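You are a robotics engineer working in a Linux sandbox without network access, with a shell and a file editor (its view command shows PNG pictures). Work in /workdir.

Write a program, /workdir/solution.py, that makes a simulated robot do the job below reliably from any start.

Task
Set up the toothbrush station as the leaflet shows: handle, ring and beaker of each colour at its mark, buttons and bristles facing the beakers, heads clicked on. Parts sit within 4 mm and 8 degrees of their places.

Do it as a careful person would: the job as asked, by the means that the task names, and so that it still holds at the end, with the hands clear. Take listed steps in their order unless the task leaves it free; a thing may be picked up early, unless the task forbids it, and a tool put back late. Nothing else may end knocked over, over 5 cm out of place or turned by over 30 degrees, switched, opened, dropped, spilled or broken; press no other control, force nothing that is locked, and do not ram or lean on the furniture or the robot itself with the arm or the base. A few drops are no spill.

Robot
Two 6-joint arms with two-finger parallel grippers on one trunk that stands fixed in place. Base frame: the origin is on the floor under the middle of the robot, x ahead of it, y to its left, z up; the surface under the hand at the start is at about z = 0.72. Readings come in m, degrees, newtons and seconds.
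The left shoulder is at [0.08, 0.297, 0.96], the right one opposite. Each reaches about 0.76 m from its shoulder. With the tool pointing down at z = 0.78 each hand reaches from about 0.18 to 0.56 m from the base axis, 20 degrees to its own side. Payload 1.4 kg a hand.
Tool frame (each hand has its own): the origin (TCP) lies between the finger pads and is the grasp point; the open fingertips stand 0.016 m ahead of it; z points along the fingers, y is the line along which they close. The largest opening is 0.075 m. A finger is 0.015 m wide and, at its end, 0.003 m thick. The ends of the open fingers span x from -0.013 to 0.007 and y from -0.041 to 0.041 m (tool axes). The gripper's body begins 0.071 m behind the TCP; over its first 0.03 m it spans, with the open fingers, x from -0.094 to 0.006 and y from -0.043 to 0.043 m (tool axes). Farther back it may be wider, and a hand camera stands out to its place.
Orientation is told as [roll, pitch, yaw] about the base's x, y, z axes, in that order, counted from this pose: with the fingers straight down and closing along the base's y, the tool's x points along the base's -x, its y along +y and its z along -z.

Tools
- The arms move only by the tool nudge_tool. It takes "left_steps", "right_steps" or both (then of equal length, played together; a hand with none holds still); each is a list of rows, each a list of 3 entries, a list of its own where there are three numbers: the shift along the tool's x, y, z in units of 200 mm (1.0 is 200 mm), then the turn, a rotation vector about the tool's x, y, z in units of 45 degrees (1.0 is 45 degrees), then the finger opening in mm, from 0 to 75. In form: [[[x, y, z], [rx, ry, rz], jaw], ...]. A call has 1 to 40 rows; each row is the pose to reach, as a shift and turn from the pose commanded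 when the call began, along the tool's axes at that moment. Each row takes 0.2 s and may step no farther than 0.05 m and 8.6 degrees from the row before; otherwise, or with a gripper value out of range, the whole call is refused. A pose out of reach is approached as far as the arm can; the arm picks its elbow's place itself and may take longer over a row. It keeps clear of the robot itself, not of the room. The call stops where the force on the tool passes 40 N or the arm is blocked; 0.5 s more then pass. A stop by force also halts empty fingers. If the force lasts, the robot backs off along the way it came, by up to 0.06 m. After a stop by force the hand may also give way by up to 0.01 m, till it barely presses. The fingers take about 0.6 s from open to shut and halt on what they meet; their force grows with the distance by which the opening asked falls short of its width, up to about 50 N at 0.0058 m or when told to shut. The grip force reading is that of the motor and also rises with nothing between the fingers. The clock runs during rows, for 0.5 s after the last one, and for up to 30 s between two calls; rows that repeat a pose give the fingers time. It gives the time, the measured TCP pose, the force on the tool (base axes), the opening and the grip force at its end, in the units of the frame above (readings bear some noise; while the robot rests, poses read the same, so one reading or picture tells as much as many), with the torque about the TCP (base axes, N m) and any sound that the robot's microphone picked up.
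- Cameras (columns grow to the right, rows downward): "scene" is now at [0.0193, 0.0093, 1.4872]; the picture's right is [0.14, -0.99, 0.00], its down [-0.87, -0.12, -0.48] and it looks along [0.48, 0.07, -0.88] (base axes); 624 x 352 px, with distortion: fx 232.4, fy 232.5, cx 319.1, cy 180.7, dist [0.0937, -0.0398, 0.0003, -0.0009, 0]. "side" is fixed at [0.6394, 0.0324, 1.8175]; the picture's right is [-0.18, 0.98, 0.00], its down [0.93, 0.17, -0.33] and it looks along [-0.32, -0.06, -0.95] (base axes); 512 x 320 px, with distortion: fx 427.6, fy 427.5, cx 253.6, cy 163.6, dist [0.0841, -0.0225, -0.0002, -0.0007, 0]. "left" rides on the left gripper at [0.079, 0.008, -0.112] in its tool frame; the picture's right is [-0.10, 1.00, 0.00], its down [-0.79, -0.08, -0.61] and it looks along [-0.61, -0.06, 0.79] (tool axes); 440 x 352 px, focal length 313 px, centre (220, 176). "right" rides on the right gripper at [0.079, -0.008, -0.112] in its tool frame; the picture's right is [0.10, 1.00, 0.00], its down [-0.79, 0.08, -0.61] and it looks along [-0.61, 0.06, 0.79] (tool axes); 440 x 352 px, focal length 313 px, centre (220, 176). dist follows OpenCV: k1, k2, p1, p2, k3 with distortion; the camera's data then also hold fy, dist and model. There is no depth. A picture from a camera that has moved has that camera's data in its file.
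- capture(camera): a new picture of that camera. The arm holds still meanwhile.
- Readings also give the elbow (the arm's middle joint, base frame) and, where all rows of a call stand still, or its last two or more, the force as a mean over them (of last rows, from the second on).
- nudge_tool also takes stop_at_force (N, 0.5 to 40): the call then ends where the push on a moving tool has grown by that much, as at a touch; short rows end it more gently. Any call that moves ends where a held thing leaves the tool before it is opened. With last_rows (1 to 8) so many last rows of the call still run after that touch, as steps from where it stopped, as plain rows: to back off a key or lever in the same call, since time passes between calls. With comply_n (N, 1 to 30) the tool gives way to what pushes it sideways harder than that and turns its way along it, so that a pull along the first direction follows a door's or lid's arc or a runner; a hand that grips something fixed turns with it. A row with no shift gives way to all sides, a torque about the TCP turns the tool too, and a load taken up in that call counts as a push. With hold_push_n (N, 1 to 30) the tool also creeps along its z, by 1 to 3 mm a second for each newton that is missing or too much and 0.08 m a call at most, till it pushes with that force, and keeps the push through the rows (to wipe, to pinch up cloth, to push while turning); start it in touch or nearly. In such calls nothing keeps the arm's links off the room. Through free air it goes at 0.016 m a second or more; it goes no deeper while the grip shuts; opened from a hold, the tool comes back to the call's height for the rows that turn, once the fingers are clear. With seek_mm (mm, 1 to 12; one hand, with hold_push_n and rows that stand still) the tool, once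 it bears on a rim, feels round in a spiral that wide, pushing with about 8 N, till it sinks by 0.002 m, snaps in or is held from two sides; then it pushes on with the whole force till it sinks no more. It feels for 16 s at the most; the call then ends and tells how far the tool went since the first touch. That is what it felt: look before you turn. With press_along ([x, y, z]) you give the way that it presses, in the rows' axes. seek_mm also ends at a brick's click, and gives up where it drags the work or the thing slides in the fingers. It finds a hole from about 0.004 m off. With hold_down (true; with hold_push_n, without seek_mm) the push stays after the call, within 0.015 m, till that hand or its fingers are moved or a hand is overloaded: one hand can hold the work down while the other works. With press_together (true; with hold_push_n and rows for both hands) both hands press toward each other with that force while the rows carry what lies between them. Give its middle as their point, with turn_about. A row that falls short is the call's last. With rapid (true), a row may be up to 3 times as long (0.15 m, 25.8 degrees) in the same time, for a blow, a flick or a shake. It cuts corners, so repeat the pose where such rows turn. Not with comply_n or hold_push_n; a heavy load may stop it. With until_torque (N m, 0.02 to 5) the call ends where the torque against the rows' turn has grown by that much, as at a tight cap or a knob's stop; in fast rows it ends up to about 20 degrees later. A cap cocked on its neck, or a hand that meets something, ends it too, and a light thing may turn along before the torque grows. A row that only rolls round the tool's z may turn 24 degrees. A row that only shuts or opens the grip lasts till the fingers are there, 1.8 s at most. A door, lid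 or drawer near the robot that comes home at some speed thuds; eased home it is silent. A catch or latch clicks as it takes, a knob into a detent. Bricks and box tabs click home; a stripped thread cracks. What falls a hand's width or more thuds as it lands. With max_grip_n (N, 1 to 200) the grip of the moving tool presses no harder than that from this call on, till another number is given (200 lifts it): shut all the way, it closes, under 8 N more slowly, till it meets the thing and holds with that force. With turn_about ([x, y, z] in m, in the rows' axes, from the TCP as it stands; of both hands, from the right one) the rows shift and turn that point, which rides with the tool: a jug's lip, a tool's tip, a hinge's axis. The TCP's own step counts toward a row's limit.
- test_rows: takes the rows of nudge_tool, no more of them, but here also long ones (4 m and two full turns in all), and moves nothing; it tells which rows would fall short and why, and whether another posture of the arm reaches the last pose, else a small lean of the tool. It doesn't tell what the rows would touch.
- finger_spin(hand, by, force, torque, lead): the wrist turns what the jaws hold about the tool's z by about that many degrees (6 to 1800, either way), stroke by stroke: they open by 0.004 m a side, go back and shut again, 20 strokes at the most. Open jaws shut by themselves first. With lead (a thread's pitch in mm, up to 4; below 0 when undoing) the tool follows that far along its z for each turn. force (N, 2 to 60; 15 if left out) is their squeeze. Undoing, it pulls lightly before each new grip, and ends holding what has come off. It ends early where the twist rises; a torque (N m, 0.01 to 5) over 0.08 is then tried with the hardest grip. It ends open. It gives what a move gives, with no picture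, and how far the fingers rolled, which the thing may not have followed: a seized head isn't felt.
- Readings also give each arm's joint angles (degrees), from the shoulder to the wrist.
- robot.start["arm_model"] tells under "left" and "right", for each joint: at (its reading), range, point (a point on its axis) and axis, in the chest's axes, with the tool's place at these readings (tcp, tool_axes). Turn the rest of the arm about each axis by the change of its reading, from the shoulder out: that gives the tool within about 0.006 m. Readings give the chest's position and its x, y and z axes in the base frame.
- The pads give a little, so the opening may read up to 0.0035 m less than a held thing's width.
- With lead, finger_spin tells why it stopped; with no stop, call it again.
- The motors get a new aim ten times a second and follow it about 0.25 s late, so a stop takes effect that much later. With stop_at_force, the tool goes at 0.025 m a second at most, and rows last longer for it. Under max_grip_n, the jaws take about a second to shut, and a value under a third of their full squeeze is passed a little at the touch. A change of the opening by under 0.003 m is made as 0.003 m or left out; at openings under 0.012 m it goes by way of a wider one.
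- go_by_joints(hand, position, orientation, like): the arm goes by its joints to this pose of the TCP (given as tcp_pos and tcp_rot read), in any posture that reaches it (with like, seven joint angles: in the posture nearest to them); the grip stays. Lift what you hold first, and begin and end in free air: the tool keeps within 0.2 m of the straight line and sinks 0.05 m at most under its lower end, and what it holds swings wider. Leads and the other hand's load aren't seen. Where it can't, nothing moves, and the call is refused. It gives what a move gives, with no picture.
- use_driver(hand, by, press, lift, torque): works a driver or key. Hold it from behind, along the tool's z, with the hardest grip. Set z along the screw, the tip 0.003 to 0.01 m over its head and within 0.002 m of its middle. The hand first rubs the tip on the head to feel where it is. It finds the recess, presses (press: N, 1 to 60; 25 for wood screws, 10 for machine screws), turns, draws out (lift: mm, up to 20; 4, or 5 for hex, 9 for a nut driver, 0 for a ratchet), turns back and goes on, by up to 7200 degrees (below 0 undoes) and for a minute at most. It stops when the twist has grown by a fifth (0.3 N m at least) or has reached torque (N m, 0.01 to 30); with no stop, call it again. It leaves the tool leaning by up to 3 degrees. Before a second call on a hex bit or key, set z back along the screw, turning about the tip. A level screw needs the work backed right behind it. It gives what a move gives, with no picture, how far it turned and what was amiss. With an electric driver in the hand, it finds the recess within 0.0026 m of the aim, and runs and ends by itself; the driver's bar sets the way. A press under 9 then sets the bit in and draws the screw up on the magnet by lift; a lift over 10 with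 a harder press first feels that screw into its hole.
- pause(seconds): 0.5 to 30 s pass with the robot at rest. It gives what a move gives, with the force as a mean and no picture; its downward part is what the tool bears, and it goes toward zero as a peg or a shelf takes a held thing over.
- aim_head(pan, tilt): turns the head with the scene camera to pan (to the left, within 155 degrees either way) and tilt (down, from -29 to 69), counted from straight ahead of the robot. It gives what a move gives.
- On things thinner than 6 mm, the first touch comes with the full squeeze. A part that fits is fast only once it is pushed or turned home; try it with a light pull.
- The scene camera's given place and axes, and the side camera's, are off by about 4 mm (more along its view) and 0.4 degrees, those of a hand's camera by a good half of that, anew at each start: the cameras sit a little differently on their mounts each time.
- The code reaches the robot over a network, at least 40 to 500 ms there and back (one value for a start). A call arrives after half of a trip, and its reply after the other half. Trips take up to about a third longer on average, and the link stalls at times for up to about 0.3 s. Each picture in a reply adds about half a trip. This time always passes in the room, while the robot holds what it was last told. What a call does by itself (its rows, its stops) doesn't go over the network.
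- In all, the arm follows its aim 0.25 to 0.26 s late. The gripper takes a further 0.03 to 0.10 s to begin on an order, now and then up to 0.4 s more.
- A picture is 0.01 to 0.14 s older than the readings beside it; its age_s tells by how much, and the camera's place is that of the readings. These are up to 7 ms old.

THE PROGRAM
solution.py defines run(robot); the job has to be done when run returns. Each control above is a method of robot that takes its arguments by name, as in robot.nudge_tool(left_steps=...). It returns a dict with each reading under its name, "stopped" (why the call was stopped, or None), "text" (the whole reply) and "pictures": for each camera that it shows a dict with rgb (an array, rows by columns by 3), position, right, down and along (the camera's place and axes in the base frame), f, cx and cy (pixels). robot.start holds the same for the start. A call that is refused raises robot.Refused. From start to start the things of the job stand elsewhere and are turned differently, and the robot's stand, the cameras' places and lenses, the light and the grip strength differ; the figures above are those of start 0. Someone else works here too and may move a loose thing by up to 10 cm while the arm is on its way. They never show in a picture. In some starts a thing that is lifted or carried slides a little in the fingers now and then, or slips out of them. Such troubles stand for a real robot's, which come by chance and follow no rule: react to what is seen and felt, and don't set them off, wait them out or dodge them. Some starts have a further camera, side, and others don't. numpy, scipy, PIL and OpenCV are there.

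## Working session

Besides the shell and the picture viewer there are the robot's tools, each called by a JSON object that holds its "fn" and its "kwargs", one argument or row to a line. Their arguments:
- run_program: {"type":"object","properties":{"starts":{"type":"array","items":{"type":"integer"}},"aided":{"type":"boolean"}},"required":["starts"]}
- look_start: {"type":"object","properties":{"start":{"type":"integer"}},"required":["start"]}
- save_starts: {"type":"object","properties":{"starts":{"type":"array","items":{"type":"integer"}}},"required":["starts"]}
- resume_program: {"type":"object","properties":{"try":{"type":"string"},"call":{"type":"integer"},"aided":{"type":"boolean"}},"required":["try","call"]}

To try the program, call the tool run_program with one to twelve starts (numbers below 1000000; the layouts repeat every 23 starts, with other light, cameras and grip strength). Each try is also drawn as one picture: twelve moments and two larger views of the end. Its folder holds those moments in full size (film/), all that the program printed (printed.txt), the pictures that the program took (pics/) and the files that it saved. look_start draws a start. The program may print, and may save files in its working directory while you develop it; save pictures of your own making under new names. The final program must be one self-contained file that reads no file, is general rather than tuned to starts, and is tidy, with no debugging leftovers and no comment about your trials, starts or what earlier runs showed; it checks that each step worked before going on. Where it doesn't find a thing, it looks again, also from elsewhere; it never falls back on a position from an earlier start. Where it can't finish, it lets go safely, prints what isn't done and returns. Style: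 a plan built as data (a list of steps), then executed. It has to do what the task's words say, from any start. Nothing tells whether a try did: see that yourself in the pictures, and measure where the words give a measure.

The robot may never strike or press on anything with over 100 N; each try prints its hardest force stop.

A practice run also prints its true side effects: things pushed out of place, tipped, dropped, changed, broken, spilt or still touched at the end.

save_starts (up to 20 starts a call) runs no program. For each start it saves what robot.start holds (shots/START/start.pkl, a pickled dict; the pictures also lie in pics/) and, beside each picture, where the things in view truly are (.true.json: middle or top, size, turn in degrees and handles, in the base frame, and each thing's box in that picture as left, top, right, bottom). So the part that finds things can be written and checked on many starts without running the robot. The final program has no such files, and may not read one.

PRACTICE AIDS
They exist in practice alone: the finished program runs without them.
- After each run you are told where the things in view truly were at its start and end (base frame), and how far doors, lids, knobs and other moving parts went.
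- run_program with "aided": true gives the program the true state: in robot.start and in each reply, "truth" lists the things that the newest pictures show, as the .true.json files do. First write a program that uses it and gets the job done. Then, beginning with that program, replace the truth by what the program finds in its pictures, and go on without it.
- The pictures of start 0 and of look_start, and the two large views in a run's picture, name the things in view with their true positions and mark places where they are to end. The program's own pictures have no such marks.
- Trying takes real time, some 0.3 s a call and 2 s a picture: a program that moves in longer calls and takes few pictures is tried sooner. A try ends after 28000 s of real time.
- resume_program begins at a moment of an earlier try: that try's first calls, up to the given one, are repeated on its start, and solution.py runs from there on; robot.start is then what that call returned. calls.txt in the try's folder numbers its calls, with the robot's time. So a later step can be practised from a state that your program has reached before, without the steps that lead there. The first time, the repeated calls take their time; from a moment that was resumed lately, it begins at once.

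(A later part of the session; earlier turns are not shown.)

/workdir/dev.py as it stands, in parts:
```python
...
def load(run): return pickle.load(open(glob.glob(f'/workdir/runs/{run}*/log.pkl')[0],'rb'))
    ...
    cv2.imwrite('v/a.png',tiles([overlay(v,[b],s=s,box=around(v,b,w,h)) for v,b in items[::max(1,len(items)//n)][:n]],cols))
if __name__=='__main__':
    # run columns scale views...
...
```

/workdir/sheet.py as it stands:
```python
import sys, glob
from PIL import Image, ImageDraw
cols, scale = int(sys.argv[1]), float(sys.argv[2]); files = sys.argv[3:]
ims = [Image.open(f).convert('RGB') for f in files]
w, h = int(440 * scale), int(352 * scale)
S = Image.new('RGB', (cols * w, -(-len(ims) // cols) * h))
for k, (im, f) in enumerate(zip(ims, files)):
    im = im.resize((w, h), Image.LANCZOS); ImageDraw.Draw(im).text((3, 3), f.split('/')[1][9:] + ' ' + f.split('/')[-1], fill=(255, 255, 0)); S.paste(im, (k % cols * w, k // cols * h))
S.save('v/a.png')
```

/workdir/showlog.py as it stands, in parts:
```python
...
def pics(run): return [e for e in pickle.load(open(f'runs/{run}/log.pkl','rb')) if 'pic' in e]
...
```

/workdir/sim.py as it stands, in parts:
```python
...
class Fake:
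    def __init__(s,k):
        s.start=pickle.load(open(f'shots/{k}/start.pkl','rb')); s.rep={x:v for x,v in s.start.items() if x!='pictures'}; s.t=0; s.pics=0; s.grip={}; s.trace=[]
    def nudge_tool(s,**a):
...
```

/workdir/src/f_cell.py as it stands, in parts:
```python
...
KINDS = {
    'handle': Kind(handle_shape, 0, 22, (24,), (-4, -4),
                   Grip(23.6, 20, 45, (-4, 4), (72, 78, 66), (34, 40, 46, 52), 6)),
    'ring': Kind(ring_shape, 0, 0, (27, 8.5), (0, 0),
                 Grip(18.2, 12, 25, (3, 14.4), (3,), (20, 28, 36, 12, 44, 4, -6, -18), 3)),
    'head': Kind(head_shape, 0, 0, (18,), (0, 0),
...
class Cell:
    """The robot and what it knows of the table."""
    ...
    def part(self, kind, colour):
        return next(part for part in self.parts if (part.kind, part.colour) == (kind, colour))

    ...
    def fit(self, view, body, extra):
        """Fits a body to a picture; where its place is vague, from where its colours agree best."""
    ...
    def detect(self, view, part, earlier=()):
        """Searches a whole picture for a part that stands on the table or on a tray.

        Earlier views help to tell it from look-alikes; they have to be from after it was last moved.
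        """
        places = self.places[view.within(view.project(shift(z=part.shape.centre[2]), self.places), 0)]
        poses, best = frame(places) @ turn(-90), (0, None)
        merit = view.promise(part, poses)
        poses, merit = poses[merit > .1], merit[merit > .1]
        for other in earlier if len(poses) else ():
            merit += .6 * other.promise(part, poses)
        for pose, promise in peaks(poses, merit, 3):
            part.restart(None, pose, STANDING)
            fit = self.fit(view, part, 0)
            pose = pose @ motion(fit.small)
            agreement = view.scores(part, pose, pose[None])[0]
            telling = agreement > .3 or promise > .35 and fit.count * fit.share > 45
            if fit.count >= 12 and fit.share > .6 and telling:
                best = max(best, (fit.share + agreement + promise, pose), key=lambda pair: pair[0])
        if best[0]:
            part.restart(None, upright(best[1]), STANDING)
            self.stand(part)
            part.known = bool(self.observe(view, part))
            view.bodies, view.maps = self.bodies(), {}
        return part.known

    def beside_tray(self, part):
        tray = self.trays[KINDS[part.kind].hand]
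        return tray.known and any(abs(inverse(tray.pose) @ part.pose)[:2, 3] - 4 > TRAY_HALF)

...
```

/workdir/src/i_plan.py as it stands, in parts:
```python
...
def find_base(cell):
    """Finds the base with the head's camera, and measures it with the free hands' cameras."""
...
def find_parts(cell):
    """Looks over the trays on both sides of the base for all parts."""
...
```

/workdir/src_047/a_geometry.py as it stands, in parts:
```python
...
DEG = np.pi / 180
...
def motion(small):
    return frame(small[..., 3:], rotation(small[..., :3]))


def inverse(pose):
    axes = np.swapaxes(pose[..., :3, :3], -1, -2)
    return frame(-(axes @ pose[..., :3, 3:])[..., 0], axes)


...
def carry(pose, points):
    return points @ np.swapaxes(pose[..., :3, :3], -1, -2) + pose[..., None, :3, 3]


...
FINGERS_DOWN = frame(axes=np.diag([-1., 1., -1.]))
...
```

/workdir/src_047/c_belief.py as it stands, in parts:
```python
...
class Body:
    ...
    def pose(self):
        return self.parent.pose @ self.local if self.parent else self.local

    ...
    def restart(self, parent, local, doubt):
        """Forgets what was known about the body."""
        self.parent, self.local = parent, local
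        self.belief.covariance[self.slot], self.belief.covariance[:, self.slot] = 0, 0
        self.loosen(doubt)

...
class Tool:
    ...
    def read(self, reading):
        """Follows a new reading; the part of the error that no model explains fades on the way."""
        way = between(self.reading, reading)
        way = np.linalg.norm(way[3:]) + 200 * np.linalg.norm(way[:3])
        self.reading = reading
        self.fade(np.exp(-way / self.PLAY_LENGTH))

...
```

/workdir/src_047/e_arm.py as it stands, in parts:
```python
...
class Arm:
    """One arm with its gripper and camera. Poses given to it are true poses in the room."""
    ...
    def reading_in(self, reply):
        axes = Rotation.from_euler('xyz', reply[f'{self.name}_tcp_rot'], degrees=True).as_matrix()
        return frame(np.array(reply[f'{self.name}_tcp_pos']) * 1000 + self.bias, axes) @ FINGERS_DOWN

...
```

View /workdir/v/a.png

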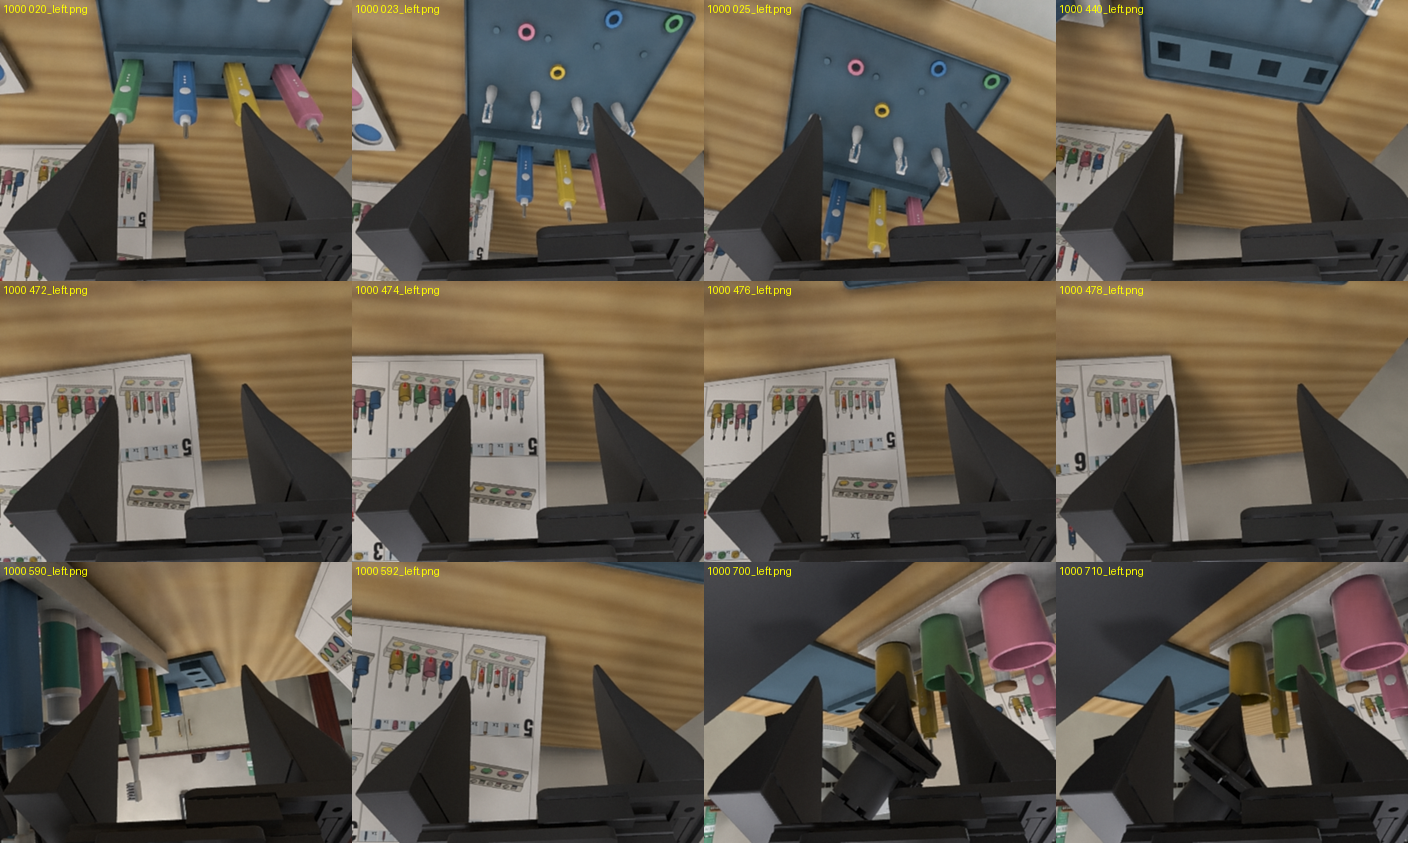

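```bash
cd /workdir && cat dev.py | head -20; cat runs/048_start1000/pics/020_left.json; echo; ls runs/048_start1000/pics | head -40 | tr '\n' ' '; sed -n '/def scores/,$p' src/d_vision.py; sed -n '/^class View/,/def frozen/p' src/d_vision.py
```

```text
import pickle,glob,sys,json,time,copy
exec(''.join(open(f).read() for f in sorted(glob.glob('/workdir/src/[a-z]_*.py'))))
from view import grid as tiles
from scipy.spatial import cKDTree
np.set_printoptions(precision=2,suppress=True,linewidth=190)
class Loose:
    sunk=-np.inf; has_front=True
    def __init__(s,pose,shape=None,name='',parent=None): s.pose,s.shape,s.name,s.parent=pose,shape,name,parent
_sh={}
def shape_for(name,kind,colour,side):
    k=(name,tuple(side))
    if k not in _sh:
        _sh[k]={'base':base_shape,'handle':lambda:handle_shape(colour),'ring':lambda:ring_shape(colour),'beaker':lambda:beaker_shape(colour),'dispenser':lambda:dispenser_shape(colour),'timer':lambda:timer_shape(0),'head':lambda:head_shape(0),
          'tray':lambda:tray_shape(int(colour=='right')),'finger':lambda:finger_shape(side[0]),'palm':lambda:palm_shape(side[0])}[kind or name]()
    return _sh[k]
def load(run): return pickle.load(open(glob.glob(f'/workdir/runs/{run}*/log.pkl')[0],'rb'))
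def restore(s):
    cam=Loose(s['cam'].copy(),parent='tool'); B=[]
    for n,p,k,c,side,own in s['bodies']:
        if n in('finger','palm') and own: b=Fixture(None,None,p.copy(),shape_for(n,k,c,side),n); b.parent=Loose(p.copy() if n=='palm' else np.eye(4)); cam.parent=cam.parent if cam.parent!='tool' else b.parent; b.parent=cam.parent
{"position": [0.3084, 0.3549, 1.0237], "right": [-0.1299, 0.9912, -0.0245], "down": [0.6522, 0.1039, 0.7509], "along": [0.7468, 0.0815, -0.66], "f": 312.6, "cx": 220.0, "cy": 176.0, "age_s": 0.036}
000_left.json 000_left.png 000_right.json 000_right.png 000_scene.json 000_scene.png 000_side.json 000_side.png 005_scene.json 005_scene.png 007_left.json 007_left.png 010_left.json 010_left.png 014_right.json 014_right.png 016_right.json 016_right.png 020_left.json 020_left.png 023_left.json 023_left.png 025_left.json 025_left.png 029_right.json 029_right.png 032_right.json 032_right.png 034_right.json 034_right.png 039_right.json 039_right.png 055_right.json 055_right.png 058_left.json 058_left.png 060_left.json 060_left.png 064_left.json 064_left.png     def scores(self, body, pose, candidates, occluded=True):
        """How well the colours just inside and outside the outline agree at poses near pose."""
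        bodies, self.bodies = self.bodies, self.bodies if occluded else []
        points, normals, solids, _, _ = self.outline(body, pose, 2.)
        self.bodies = bodies
        useful = np.nonzero([solid.colour != 'hole' for solid in solids])[0]
        useful = useful[::max(1, len(useful) // 60)]
        total = np.zeros(len(candidates))
        colours = np.array([solid.colour for solid in solids[useful]])
        for colour in set(colours):
            these = useful[colours == colour]
            distance = np.linalg.norm(carry(pose, points[these]) - self.camera.pose[:3, 3], axis=1)
            gap = normals[these] * np.clip(2.2 * distance / self.focal, 1.5, 4)[:, None]
            inside, outside = (pick_pixels(self.evidence(colour, body),
                                           self.project(candidates, points[these] + sign * gap))
                               for sign in (-1, 1))
            total += np.minimum(inside, (inside - outside) / 2).sum(1)
        return total / max(len(useful), 10)

    def search(self, body, doubt, rounds=3):
        """The small motion, drawn from the doubt, at which the body's colours agree best."""
        random = np.random.default_rng(0)
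        root, home = np.linalg.cholesky(doubt), body.pose
        root[2] *= body.has_front
        draws = random.normal(size=(2500, 6)) * 1.4
        for size in .35 * .45 ** np.arange(rounds):
            merit = self.scores(body, home, home @ motion(draws @ root.T))
            merit -= .004 * dot(draws, draws)
            best = draws[np.argsort(-merit)[:12]]
            draws = np.r_[best, np.repeat(best, 50, 0) + random.normal(size=(600, 6)) * size]
        return root @ best[0]

    def promise(self, body, poses):
        """A quick test of many poses: the colour shows within the pieces, and not around them."""
        keys = [solid for solid in body.shape.solids if solid.colour not in (*NEUTRAL, None)]
        keys = keys or [solid for solid in body.shape.solids if solid.colour == 'white'][:1]
        keys = [solid for solid in keys if solid.radius > .8 * max(key.radius for key in keys)]
        merit = np.zeros(len(poses))
        for solid in keys:
            radius, _, height = (solid.high - solid.low) / 2
            centres = carry(poses, solid.centre[None])
            away = unit((centres - self.camera.pose[:3, 3]) * [1, 1, 0])
            axes = np.concatenate([np.cross(away, UP), away, UP + 0 * away], 1)
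            within, beyond = min(.62 * radius, 6.5), 1.25 * radius + 3
            levels = np.linspace(max(-.6 * height, body.sunk + 3 - solid.centre[2]), .7 * height, 3)
            probes = (grid((-within, within), (-.55 * within,), levels),
                      grid((-beyond, beyond), (0,), levels),
                      np.array([(0, beyond, height + 2), (0, -beyond, -height - 2)]))
            inside, beside, ends = (
                pick_pixels(self.evidence(solid.colour, body),
                            self.project(np.eye(4), centres + offsets @ axes)) for offsets in probes)
            inside, beside = inside.mean(1), beside.mean(1)
            merit += np.minimum(inside, (inside - beside) / 2) - .4 * np.maximum(ends, 0).sum(1)
        return merit / len(keys)

    def whiten(self, pixels, share):
        """Makes the lightest share of these pixels white; gives the factor, which is 1 if there are few."""
        colours = pick_pixels(self.rgb, pixels[self.within(pixels)])
        if len(colours) < 15:
            return 1.
        white = np.median(colours[colours[:, 2] >= np.quantile(colours[:, 2], 1 - share)], 0)
        self.rgb, self.maps = self.rgb / white, {}
        return white

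    def balance(self, base, pose):
        """Makes the bare top of the base white; gives the factor."""
        points = grid(np.linspace(-140, 140, 29), (-57, 4, 10, 56), (PLATE_TOP,))
        points[points[:, 1] > BLOCK_FRONT, 2] = BLOCK_TOP
        pixels = self.project(pose, points)
        bare = [owner is base and piece.colour == 'white'
                for piece, owner, _ in zip(*self.cast(pixels, base, pose))]
        return self.whiten(pixels[bare], .5)


def peaks(poses, merit, most):
    """The best few poses that lie apart from each other, with their merits."""
    merit, found = merit.copy(), []
    while len(found) < most and merit.max(initial=0) > .12:
        found.append((poses[merit.argmax()], merit.max()))
        merit[np.linalg.norm(poses[:, :3] - found[-1][0][:3], axis=1) @ [40, 40, 40, 1] < 25] = -1
    return found


Fit = collections.namedtuple('Fit', 'small information pull count share surprise')


class View:
    """One picture, with the camera body that took it and the bodies that may show in it."""

    def __init__(self, picture, camera, white, bodies):
        rgb = picture['rgb']
        self.focal, self.middle = picture['f'], np.array([picture['cx'], picture['cy']]) - .5
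        if 'dist' in picture:
            lens = np.array([[self.focal, 0, self.middle[0]], [0, self.focal, self.middle[1]],
                             [0, 0, 1]])
            rgb = cv2.undistort(rgb, lens, np.array(picture['dist']))
        self.rgb = cv2.GaussianBlur(np.float32(rgb / white), (0, 0), .6)
        self.size = np.array(rgb.shape[1::-1])
        self.camera, self.bodies, self.maps = camera, bodies, {}
        self.open = np.ones(rgb.shape[:2], np.float32)
        for body in bodies:
            if isinstance(body, Fixture) and camera.parent and body.parent is camera.parent:
                for solid in body.shape.solids:
                    self.paint(self.open, body.pose, solid, 0)

    def frozen(self):
```

```bash
cd /workdir && cat > rp.py <<'EOF'
# offline replay of the first search on saved pictures
import sys, glob, json, pickle, re
from PIL import Image
SRC = sys.argv[1]
src = ''.join(open(f).read() for f in sorted(glob.glob(f'/workdir/{SRC}/[a-z]_*.py')))
src = src.replace("        if best[0]:\n            part.restart(None, upright", "        if best[0]:\n            NOTE(self, part, best)\n            part.restart(None, upright")
exec(src)
np.set_printoptions(precision=0, suppress=True)
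def say(*a): pass
FOUND = []
def NOTE(cell, part, best): FOUND.append((cell.robot.last, part.name, best[0], best[1][:3, 3].copy()))
class End(Exception): pass
class Replay:
    class Refused(Exception): pass
    def __init__(s, d):
        k = int(d.split('start')[1]) % 23
        s.start = pickle.load(open(f'shots/{k}/start.pkl', 'rb')); s.rep = {x: v for x, v in s.start.items() if x != 'pictures'}
        s.pics = {c: [f for f in sorted(glob.glob(f'{d}/pics/*_{c}.png'), key=lambda f: int(f.split('/')[-1].split('_')[0])) if '/000_' not in f] for c in ('left', 'right', 'scene')}
    def aim_head(s, **a): return dict(s.rep, stopped=None, text='', time_s=0)
    def capture(s, camera):
        f = s.pics[camera].pop(0); s.last = f.split('/')[-1][:-4]
        p = json.load(open(f[:-3] + 'json')); p['rgb'] = np.array(Image.open(f).convert('RGB'))
        return dict(pictures={camera: p})
    def nudge_tool(s, **a):
        for n in ('left', 'right'):
            if n + '_steps' not in a: continue
            arm = [x for x in s.cell.arms if x.name == n][0]; r = a[n + '_steps'][-1]
            P = arm.reading_in(s.rep) @ motion(np.r_[np.array(r[1]) * 45 * DEG, np.array(r[0]) * 200])
            s.rep[n + '_tcp_pos'] = (P[:3, 3] - arm.bias) / 1000; s.rep[n + '_tcp_rot'] = Rotation.from_matrix((P @ FINGERS_DOWN)[:3, :3]).as_euler('xyz', degrees=True)
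            s.rep[n + '_width'] = r[2] / 1000
        return dict(s.rep, stopped=None, text='', time_s=0)
Cell.view_from_above = lambda *a, **k: True
Arm.park = lambda s: None
def replay(d):
    R = Replay(d); c = Cell(R); R.cell = c; FOUND.clear()
    find_base(c); find_parts(c)
    return c
if __name__ == '__main__':
    for d in sys.argv[2:]:
        try: c = replay(d)
        except Exception as e: print(d, 'ERR', repr(e)); continue
        heads = [f for f in FOUND if 'head' in f[1]]
        print(d[5:], 'last', c.robot.last, 'heads', ' '.join(f'{f[0][:3]}:{f[2]:.2f}' for f in heads), '| min others', ' '.join(f'{k}:{min(f[2] for f in FOUND if k in f[1]):.2f}' for k in ('handle', 'ring', 'dispenser', 'timer', 'beaker')))
        for p in c.parts:
            t = c.trays[KINDS[p.kind].hand]; loc = (inverse(t.pose) @ p.pose)[:2, 3]
            if c.beside_tray(p) or not p.known or p.kind == 'head' and abs(loc[1] + 5) > 8:
                print('     ', p.name, p.known, p.pose[:3, 3], 'tray', loc, 'wall %.0f' % np.linalg.norm(c.wall[:, :2] - p.pose[:2, 3], axis=1).min(), ['%s %.2f' % (f[0], f[2]) for f in FOUND if f[1] == p.name])
EOF
export OMP_NUM_THREADS=1 OPENBLAS_NUM_THREADS=1; time (python3 rp.py src runs/048* > o0.txt & python3 rp.py src runs/047* > o1.txt; wait); cat o0.txt o1.txt
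```

```text
048_start1000 last 034_right heads 023:2.64 023:2.22 023:2.15 023:2.01 | min others handle:2.94 ring:2.60 dispenser:2.55 timer:2.79 beaker:2.58
048_start1001 last 037_right heads 020:2.46 020:2.15 020:2.10 023:2.34 | min others handle:2.84 ring:2.53 dispenser:1.92 timer:2.05 beaker:2.55
048_start1002 last 034_right heads 020:2.61 020:2.34 020:2.08 020:2.07 | min others handle:2.91 ring:2.45 dispenser:2.41 timer:2.34 beaker:2.86
048_start1003 last 034_right heads 020:2.52 020:2.27 020:2.33 020:2.10 | min others handle:3.00 ring:2.78 dispenser:2.65 timer:2.59 beaker:2.81
048_start1004 last 035_right heads 021:2.37 021:2.26 021:2.19 021:2.06 | min others handle:1.77 ring:2.64 dispenser:2.64 timer:1.95 beaker:2.79
048_start1005 last 035_right heads 021:2.72 021:2.73 021:2.48 021:2.15 | min others handle:2.65 ring:2.68 dispenser:1.89 timer:2.53 beaker:3.01
048_start1006 last 034_right heads 020:2.80 020:2.57 020:2.42 020:2.41 | min others handle:2.67 ring:2.50 dispenser:2.57 timer:2.25 beaker:2.58
048_start1007 last 044_right heads 020:2.15 023:2.67 023:2.58 023:2.16 | min others handle:2.71 ring:2.25 dispenser:2.48 timer:2.48 beaker:1.60
      blue ring True [219. 268. 721.] tray [  -3. -158.] wall 404 ['035_left 2.25']
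048_start1008 last 035_right heads 020:2.57 020:2.45 020:2.21 020:1.91 | min others handle:2.72 ring:2.49 dispenser:1.77 timer:2.09 beaker:2.64
048_start1009 last 040_right heads 021:2.66 021:2.30 021:2.06 021:2.01 | min others handle:2.79 ring:2.64 dispenser:2.60 timer:2.34 beaker:2.81
048_start1010 last 037_right heads 020:2.50 020:2.50 020:2.32 020:2.16 | min others handle:2.55 ring:2.63 dispenser:2.61 timer:2.31 beaker:2.67
048_start1011 last 032_right heads 021:2.53 021:2.49 021:2.36 021:2.23 | min others handle:2.85 ring:2.12 dispenser:2.41 timer:2.23 beaker:2.59
047_start507 last 039_right heads 020:2.39 020:2.42 023:2.24 023:2.34 028:2.89 | min others handle:2.99 ring:2.62 dispenser:2.67 timer:2.79 beaker:2.49
047_start508 last 035_right heads 021:2.32 021:2.02 023:2.68 023:2.35 | min others handle:2.75 ring:2.76 dispenser:2.49 timer:2.58 beaker:1.99
047_start512 last 031_right heads 020:2.63 020:2.31 020:2.29 020:1.99 | min others handle:2.75 ring:2.73 dispenser:2.68 timer:2.21 beaker:2.77
047_start515 last 037_right heads 020:2.52 020:2.22 020:2.16 023:2.24 | min others handle:2.30 ring:2.88 dispenser:2.72 timer:2.18 beaker:2.56
047_start516 last 034_right heads 020:2.74 020:2.71 020:2.21 020:2.07 | min others handle:2.95 ring:2.71 dispenser:2.32 timer:2.44 beaker:2.34
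047_start518 last 037_right heads 020:2.84 020:2.36 020:2.29 023:2.36 | min others handle:2.85 ring:2.79 dispenser:1.69 timer:1.97 beaker:2.57
047_start519 last 032_right heads 021:2.32 021:2.28 021:2.22 021:1.99 | min others handle:2.96 ring:2.28 dispenser:2.16 timer:2.26 beaker:3.07
047_start520 last 034_right heads 020:2.37 020:2.14 020:2.10 020:1.88 | min others handle:2.96 ring:2.58 dispenser:2.63 timer:2.39 beaker:2.34
047_start524 last 045_right heads 021:2.40 021:2.04 023:2.70 023:2.41 | min others handle:2.92 ring:1.99 dispenser:2.60 timer:2.47 beaker:2.12
      blue ring True [219. 269. 721.] tray [  -3. -158.] wall 406 ['033_left 1.99']
047_start525 last 037_right heads 020:2.65 020:2.44 020:2.15 020:1.94 | min others handle:2.73 ring:2.84 dispenser:2.59 timer:2.09 beaker:2.83
047_start526 last 039_right heads 020:2.69 020:2.55 020:2.33 020:2.26 | min others handle:2.85 ring:2.71 dispenser:2.49 timer:2.28 beaker:3.01
047_start528 last 032_right heads 021:2.94 021:2.48 021:2.28 021:2.07 | min others handle:2.63 ring:2.69 dispenser:2.59 timer:2.08 beaker:2.66
real	1m8.124s
user	2m9.373s
sys	0m2.366s
```

```bash
cd /workdir && rm -f v/a.png; p=runs/048_start1000/pics; python3 sheet.py 4 0.8 $p/058_left.png $p/095_left.png $p/132_left.png $p/166_left.png $p/198_left.png $p/244_left.png $p/246_left.png $p/285_left.png $p/287_left.png $p/335_left.png $p/374_left.png $p/410_left.png
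```

```text
(no output)
```

View /workdir/v/a.png

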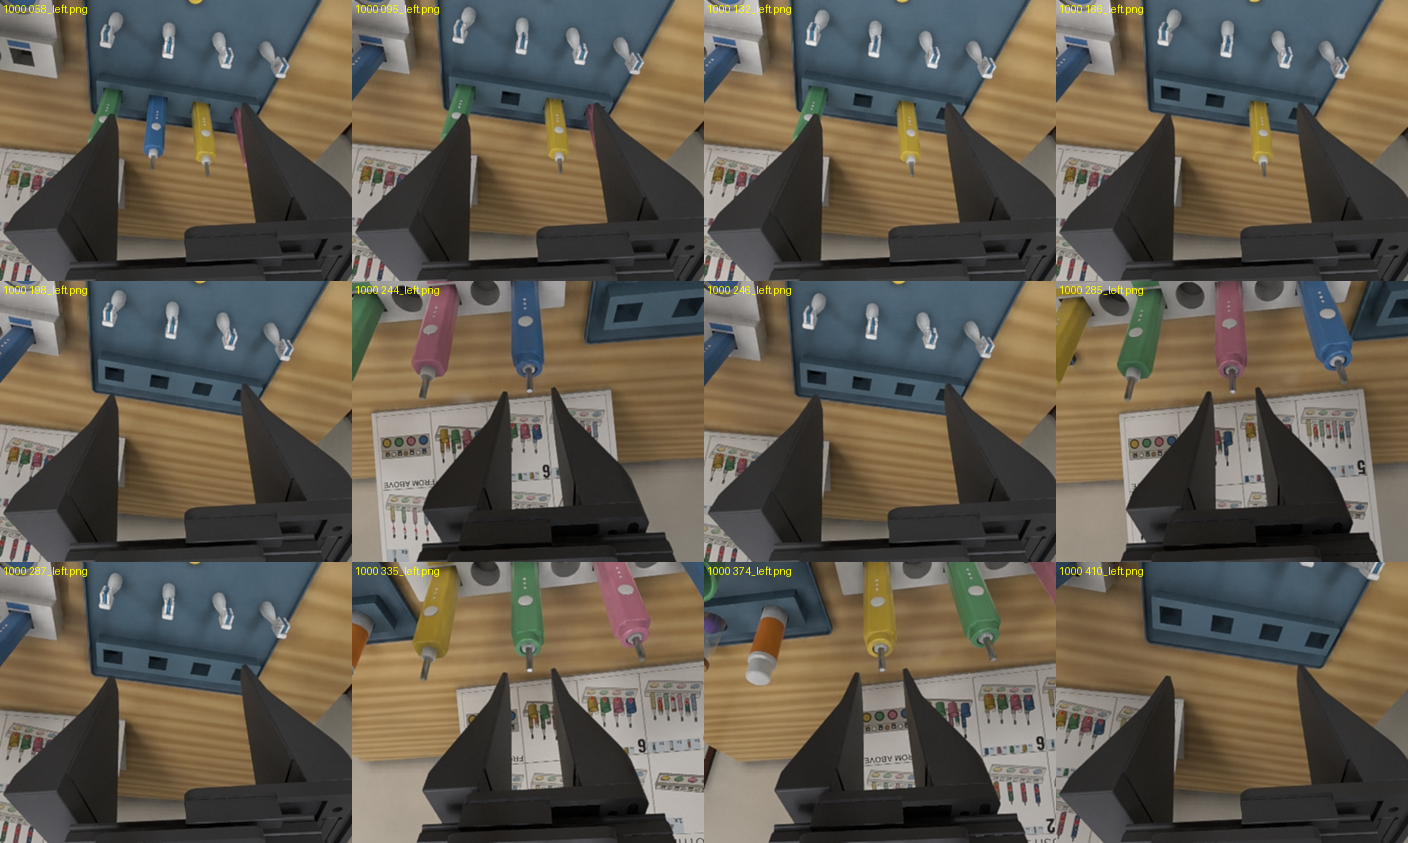

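```bash
cd /workdir && cat > t81.py <<'EOF'
import sys
sys.argv = [sys.argv[0], 'src'] + sys.argv[1:]
code = open('rp.py').read().replace("exec(src)", '''src = src.replace("            if fit.count >= 12 and fit.share > .6 and telling:", "            CAND(self, part, pose, fit, agreement, promise, telling)\\n            if fit.count >= 12 and fit.share > .6 and telling:")
exec(src)
ALL = []
def CAND(cell, part, pose, fit, agreement, promise, telling): ALL.append((cell.robot.last, part, pose[:3, 3].copy(), fit.count, fit.share, agreement, promise, telling))
''').replace("if __name__ == '__main__':", "if 0:")
exec(code)
for d in sys.argv[2:]:
    ALL.clear(); c = replay(d); seen = set()
    for last, part, p, n, sh, ag, pr, tell in ALL:
        real = min(np.linalg.norm(q.pose[:2, 3] - p[:2]) for q in c.parts if q.kind == part.kind and (q.colour == part.colour or q.kind == 'head')) < 20
        key = (last, part.kind, tuple(p.round(-1)))
        if not real and n >= 12 and sh > .45 and (ag > .2 or pr > .3) and key not in seen:
            seen.add(key); t = c.trays[KINDS[part.kind].hand]
            print(d[5:], last, part.name, p, 'tray', carry(inverse(t.pose), p[None])[0, :2], 'wall %.0f n%d share %.2f agree %.2f promise %.2f sum %.2f' % (np.linalg.norm(c.wall[:, :2] - p[:2], axis=1).min(), n, sh, ag, pr, sh + ag + pr), 'PASS' if tell and sh > .6 else '')
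    if d.endswith('1000'):
        xs, ys = c.map_axes; print([(int(y), int(c.places[c.places[:, 1] == y, 0].max())) for y in ys[(ys > 200) & (ys < 380)][::2]])
EOF
export OMP_NUM_THREADS=1 OPENBLAS_NUM_THREADS=1; time (python3 t81.py runs/048* runs/044_start46* > o0.txt & python3 t81.py runs/047* runs/044_start4[78]* > o1.txt; wait); cat o0.txt o1.txt | cut -c1-260
```

```text
048_start1000 023_left green head [633. 329. 725.] tray [ 79. 260.] wall 4 n27 share 0.70 agree 0.43 promise 0.23 sum 1.35 PASS
[(205, 640), (215, 640), (225, 640), (235, 640), (245, 640), (255, 640), (265, 640), (275, 640), (285, 640), (295, 635), (305, 635), (315, 635), (325, 635), (335, 640), (345, 665), (355, 690), (365, 720), (375, 755)]
048_start1001 023_left yellow head [285. 314. 724.] tray [ 105. -251.] wall 451 n33 share 0.61 agree 0.26 promise 0.26 sum 1.13 
048_start1001 023_left yellow head [283. 430. 721.] tray [ -12. -252.] wall 477 n39 share 0.56 agree 0.33 promise 0.19 sum 1.08 
048_start1005 021_left green head [655.  13. 723.] tray [292. 216.] wall 3 n21 share 0.46 agree 0.06 promise 0.31 sum 0.84 
048_start1006 020_left pink handle [634. 374. 724.] tray [-98. 114.] wall 191 n20 share 0.85 agree 0.58 promise 0.36 sum 1.78 PASS
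048_start1009 021_left yellow head [681.   4. 728.] tray [320. 199.] wall 10 n23 share 0.60 agree 0.25 promise 0.20 sum 1.06 
048_start1011 021_left yellow head [655.  98. 723.] tray [175. 181.] wall 2 n17 share 0.70 agree 0.20 promise 0.16 sum 1.06 
044_start460 020_left green head [582.   5. 724.] tray [306. 196.] wall 5 n14 share 0.61 agree 0.22 promise 0.19 sum 1.02 
044_start460 020_left yellow head [581.   5. 724.] tray [306. 196.] wall 5 n15 share 0.63 agree 0.25 promise 0.19 sum 1.08 
044_start463 020_left green head [552. 469. 721.] tray [-104.   13.] wall 273 n14 share 0.79 agree 0.52 promise 0.22 sum 1.53 PASS
044_start468 023_left yellow head [287. 472. 725.] tray [ -58. -246.] wall 465 n34 share 0.52 agree 0.32 promise 0.59 sum 1.43 
044_start468 025_left green handle [639. 314. 724.] tray [ 96. 108.] wall 80 n17 share 0.94 agree 0.81 promise 0.14 sum 1.89 PASS
047_start508 030_right blue beaker [ 391. -433.  722.] tray [67. 21.] wall 302 n61 share 0.46 agree -0.43 promise 0.40 sum 0.43 
047_start515 023_left yellow head [289. 468. 726.] tray [ -57. -248.] wall 498 n22 share 0.53 agree 0.29 promise 0.62 sum 1.44 
047_start518 023_left yellow head [286. 477. 726.] tray [ -57. -248.] wall 491 n23 share 0.48 agree 0.27 promise 0.38 sum 1.13 
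047_start518 023_left yellow head [286. 318. 724.] tray [ 103. -250.] wall 454 n30 share 0.50 agree 0.10 promise 0.32 sum 0.92 
047_start518 032_right blue beaker [ 576. -260.  724.] tray [54. 32.] wall 248 n18 share 0.61 agree 0.19 promise 0.93 sum 1.74 
047_start524 021_left blue head [588.  11. 724.] tray [256. 210.] wall 3 n17 share 0.64 agree 0.22 promise 0.16 sum 1.02 
044_start471 021_left blue head [637. 180. 724.] tray [228. 263.] wall 2 n23 share 0.56 agree 0.20 promise 0.16 sum 0.92 
044_start471 024_left green head [630. 326. 724.] tray [ 82. 256.] wall 6 n27 share 0.77 agree 0.44 promise 0.29 sum 1.50 PASS
044_start482 020_left green head [652. 104. 724.] tray [175. 178.] wall 5 n18 share 0.53 agree 0.29 promise 0.18 sum 1.01 
real	1m42.893s
user	3m16.483s
sys	0m2.993s
```

```bash
cd /workdir; ls; wc -l src/*.py solution.py; cat rp.py; cat t81.py
```

```text
anakin.py
anastep.py
calls.py
dev.py
devlib.py
e1.py
e2.py
e3.py
ed.py
exp1.py
exp2.py
exp3.py
exp30.py
exp33.py
exp34.py
exp35.py
exp36.py
exp38.py
exp39.py
exp4.py
exp40.py
exp43.py
exp44.py
exp5.py
exp6.py
exp7.py
fails.py
final.py
final_v1.py
finger.pkl
fitbase.py
heads.py
joint.py
kin.py
layouts.pkl
lefts.py
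mk.sh
o0.txt
o1.txt
patch.py
pecks.py
pics
raw.py
replay.py
rings.py
rp.py
runs
s.sh
sec.sh
self.pkl
sheet.py
short.pkl
shots
showlog.py
sim.py
solution.py
src
src_021
src_023
src_027b
src_036
src_042
src_044
src_047
start0
t1.py
t10.py
t11.py
t12.py
t13.py
t14.py
t15.py
t16.py
t17.py
t18.py
t19.py
t2.py
t20.py
t21.py
t22.py
t23.py
t24.py
t25.py
t26.py
t27.py
t28.py
t29.py
t3.py
t30.py
t31.py
t32.py
t33.py
t34.py
t35.py
t36.py
t37.py
t38.py
t39.py
t4.py
t40.py
t41.py
t42.py
t43.py
t5.py
t50.py
t51.py
t52.py
t53.py
t54.py
t55.py
t56.py
t57.py
t58.py
t59.py
t6.py
t60.py
t61.py
t62.py
t63.py
t64.py
t65.py
t66.py
t67.py
t68.py
t69.py
t7.py
t70.py
t71.py
t72.py
t73.py
t74.py
t75.py
t76.py
t77.py
t78.py
t8.py
t80.py
t81.py
t9.py
two.py
v
view.py
   172 src/a_geometry.py
   187 src/b_shapes.py
   162 src/c_belief.py
   328 src/d_vision.py
   318 src/e_arm.py
   319 src/f_cell.py
   564 src/g_work.py
   145 src/h_base.py
   149 src/i_plan.py
  2316 solution.py
  4660 total
# offline replay of the first search on saved pictures
import sys, glob, json, pickle, re
from PIL import Image
SRC = sys.argv[1]
src = ''.join(open(f).read() for f in sorted(glob.glob(f'/workdir/{SRC}/[a-z]_*.py')))
src = src.replace("        if best[0]:\n            part.restart(None, upright", "        if best[0]:\n            NOTE(self, part, best)\n            part.restart(None, upright")
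exec(src)
np.set_printoptions(precision=0, suppress=True)
def say(*a): pass
FOUND = []
def NOTE(cell, part, best): FOUND.append((cell.robot.last, part.name, best[0], best[1][:3, 3].copy()))
class End(Exception): pass
class Replay:
    class Refused(Exception): pass
    def __init__(s, d):
        k = int(d.split('start')[1]) % 23
        s.start = pickle.load(open(f'shots/{k}/start.pkl', 'rb')); s.rep = {x: v for x, v in s.start.items() if x != 'pictures'}
        s.pics = {c: [f for f in sorted(glob.glob(f'{d}/pics/*_{c}.png'), key=lambda f: int(f.split('/')[-1].split('_')[0])) if '/000_' not in f] for c in ('left', 'right', 'scene')}
    def aim_head(s, **a): return dict(s.rep, stopped=None, text='', time_s=0)
    def capture(s, camera):
        f = s.pics[camera].pop(0); s.last = f.split('/')[-1][:-4]
        p = json.load(open(f[:-3] + 'json')); p['rgb'] = np.array(Image.open(f).convert('RGB'))
        return dict(pictures={camera: p})
    def nudge_tool(s, **a):
        for n in ('left', 'right'):
            if n + '_steps' not in a: continue
            arm = [x for x in s.cell.arms if x.name == n][0]; r = a[n + '_steps'][-1]
            P = arm.reading_in(s.rep) @ motion(np.r_[np.array(r[1]) * 45 * DEG, np.array(r[0]) * 200])
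            s.rep[n + '_tcp_pos'] = (P[:3, 3] - arm.bias) / 1000; s.rep[n + '_tcp_rot'] = Rotation.from_matrix((P @ FINGERS_DOWN)[:3, :3]).as_euler('xyz', degrees=True)
            s.rep[n + '_width'] = r[2] / 1000
        return dict(s.rep, stopped=None, text='', time_s=0)
Cell.view_from_above = lambda *a, **k: True
Arm.park = lambda s: None
def replay(d):
    R = Replay(d); c = Cell(R); R.cell = c; FOUND.clear()
    find_base(c); find_parts(c)
    return c
if __name__ == '__main__':
    for d in sys.argv[2:]:
        try: c = replay(d)
        except Exception as e: print(d, 'ERR', repr(e)); continue
        heads = [f for f in FOUND if 'head' in f[1]]
        print(d[5:], 'last', c.robot.last, 'heads', ' '.join(f'{f[0][:3]}:{f[2]:.2f}' for f in heads), '| min others', ' '.join(f'{k}:{min(f[2] for f in FOUND if k in f[1]):.2f}' for k in ('handle', 'ring', 'dispenser', 'timer', 'beaker')))
        for p in c.parts:
            t = c.trays[KINDS[p.kind].hand]; loc = (inverse(t.pose) @ p.pose)[:2, 3]
            if c.beside_tray(p) or not p.known or p.kind == 'head' and abs(loc[1] + 5) > 8:
                print('     ', p.name, p.known, p.pose[:3, 3], 'tray', loc, 'wall %.0f' % np.linalg.norm(c.wall[:, :2] - p.pose[:2, 3], axis=1).min(), ['%s %.2f' % (f[0], f[2]) for f in FOUND if f[1] == p.name])
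import sys
sys.argv = [sys.argv[0], 'src'] + sys.argv[1:]
code = open('rp.py').read().replace("exec(src)", '''src = src.replace("            if fit.count >= 12 and fit.share > .6 and telling:", "            CAND(self, part, pose, fit, agreement, promise, telling)\\n            if fit.count >= 12 and fit.share > .6 and telling:")
exec(src)
ALL = []
def CAND(cell, part, pose, fit, agreement, promise, telling): ALL.append((cell.robot.last, part, pose[:3, 3].copy(), fit.count, fit.share, agreement, promise, telling))
''').replace("if __name__ == '__main__':", "if 0:")
exec(code)
for d in sys.argv[2:]:
    ALL.clear(); c = replay(d); seen = set()
    for last, part, p, n, sh, ag, pr, tell in ALL:
        real = min(np.linalg.norm(q.pose[:2, 3] - p[:2]) for q in c.parts if q.kind == part.kind and (q.colour == part.colour or q.kind == 'head')) < 20
        key = (last, part.kind, tuple(p.round(-1)))
        if not real and n >= 12 and sh > .45 and (ag > .2 or pr > .3) and key not in seen:
            seen.add(key); t = c.trays[KINDS[part.kind].hand]
            print(d[5:], last, part.name, p, 'tray', carry(inverse(t.pose), p[None])[0, :2], 'wall %.0f n%d share %.2f agree %.2f promise %.2f sum %.2f' % (np.linalg.norm(c.wall[:, :2] - p[:2], axis=1).min(), n, sh, ag, pr, sh + ag + pr), 'PASS' if tell and sh > .6 else '')
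    if d.endswith('1000'):
        xs, ys = c.map_axes; print([(int(y), int(c.places[c.places[:, 1] == y, 0].max())) for y in ys[(ys > 200) & (ys < 380)][::2]])
```

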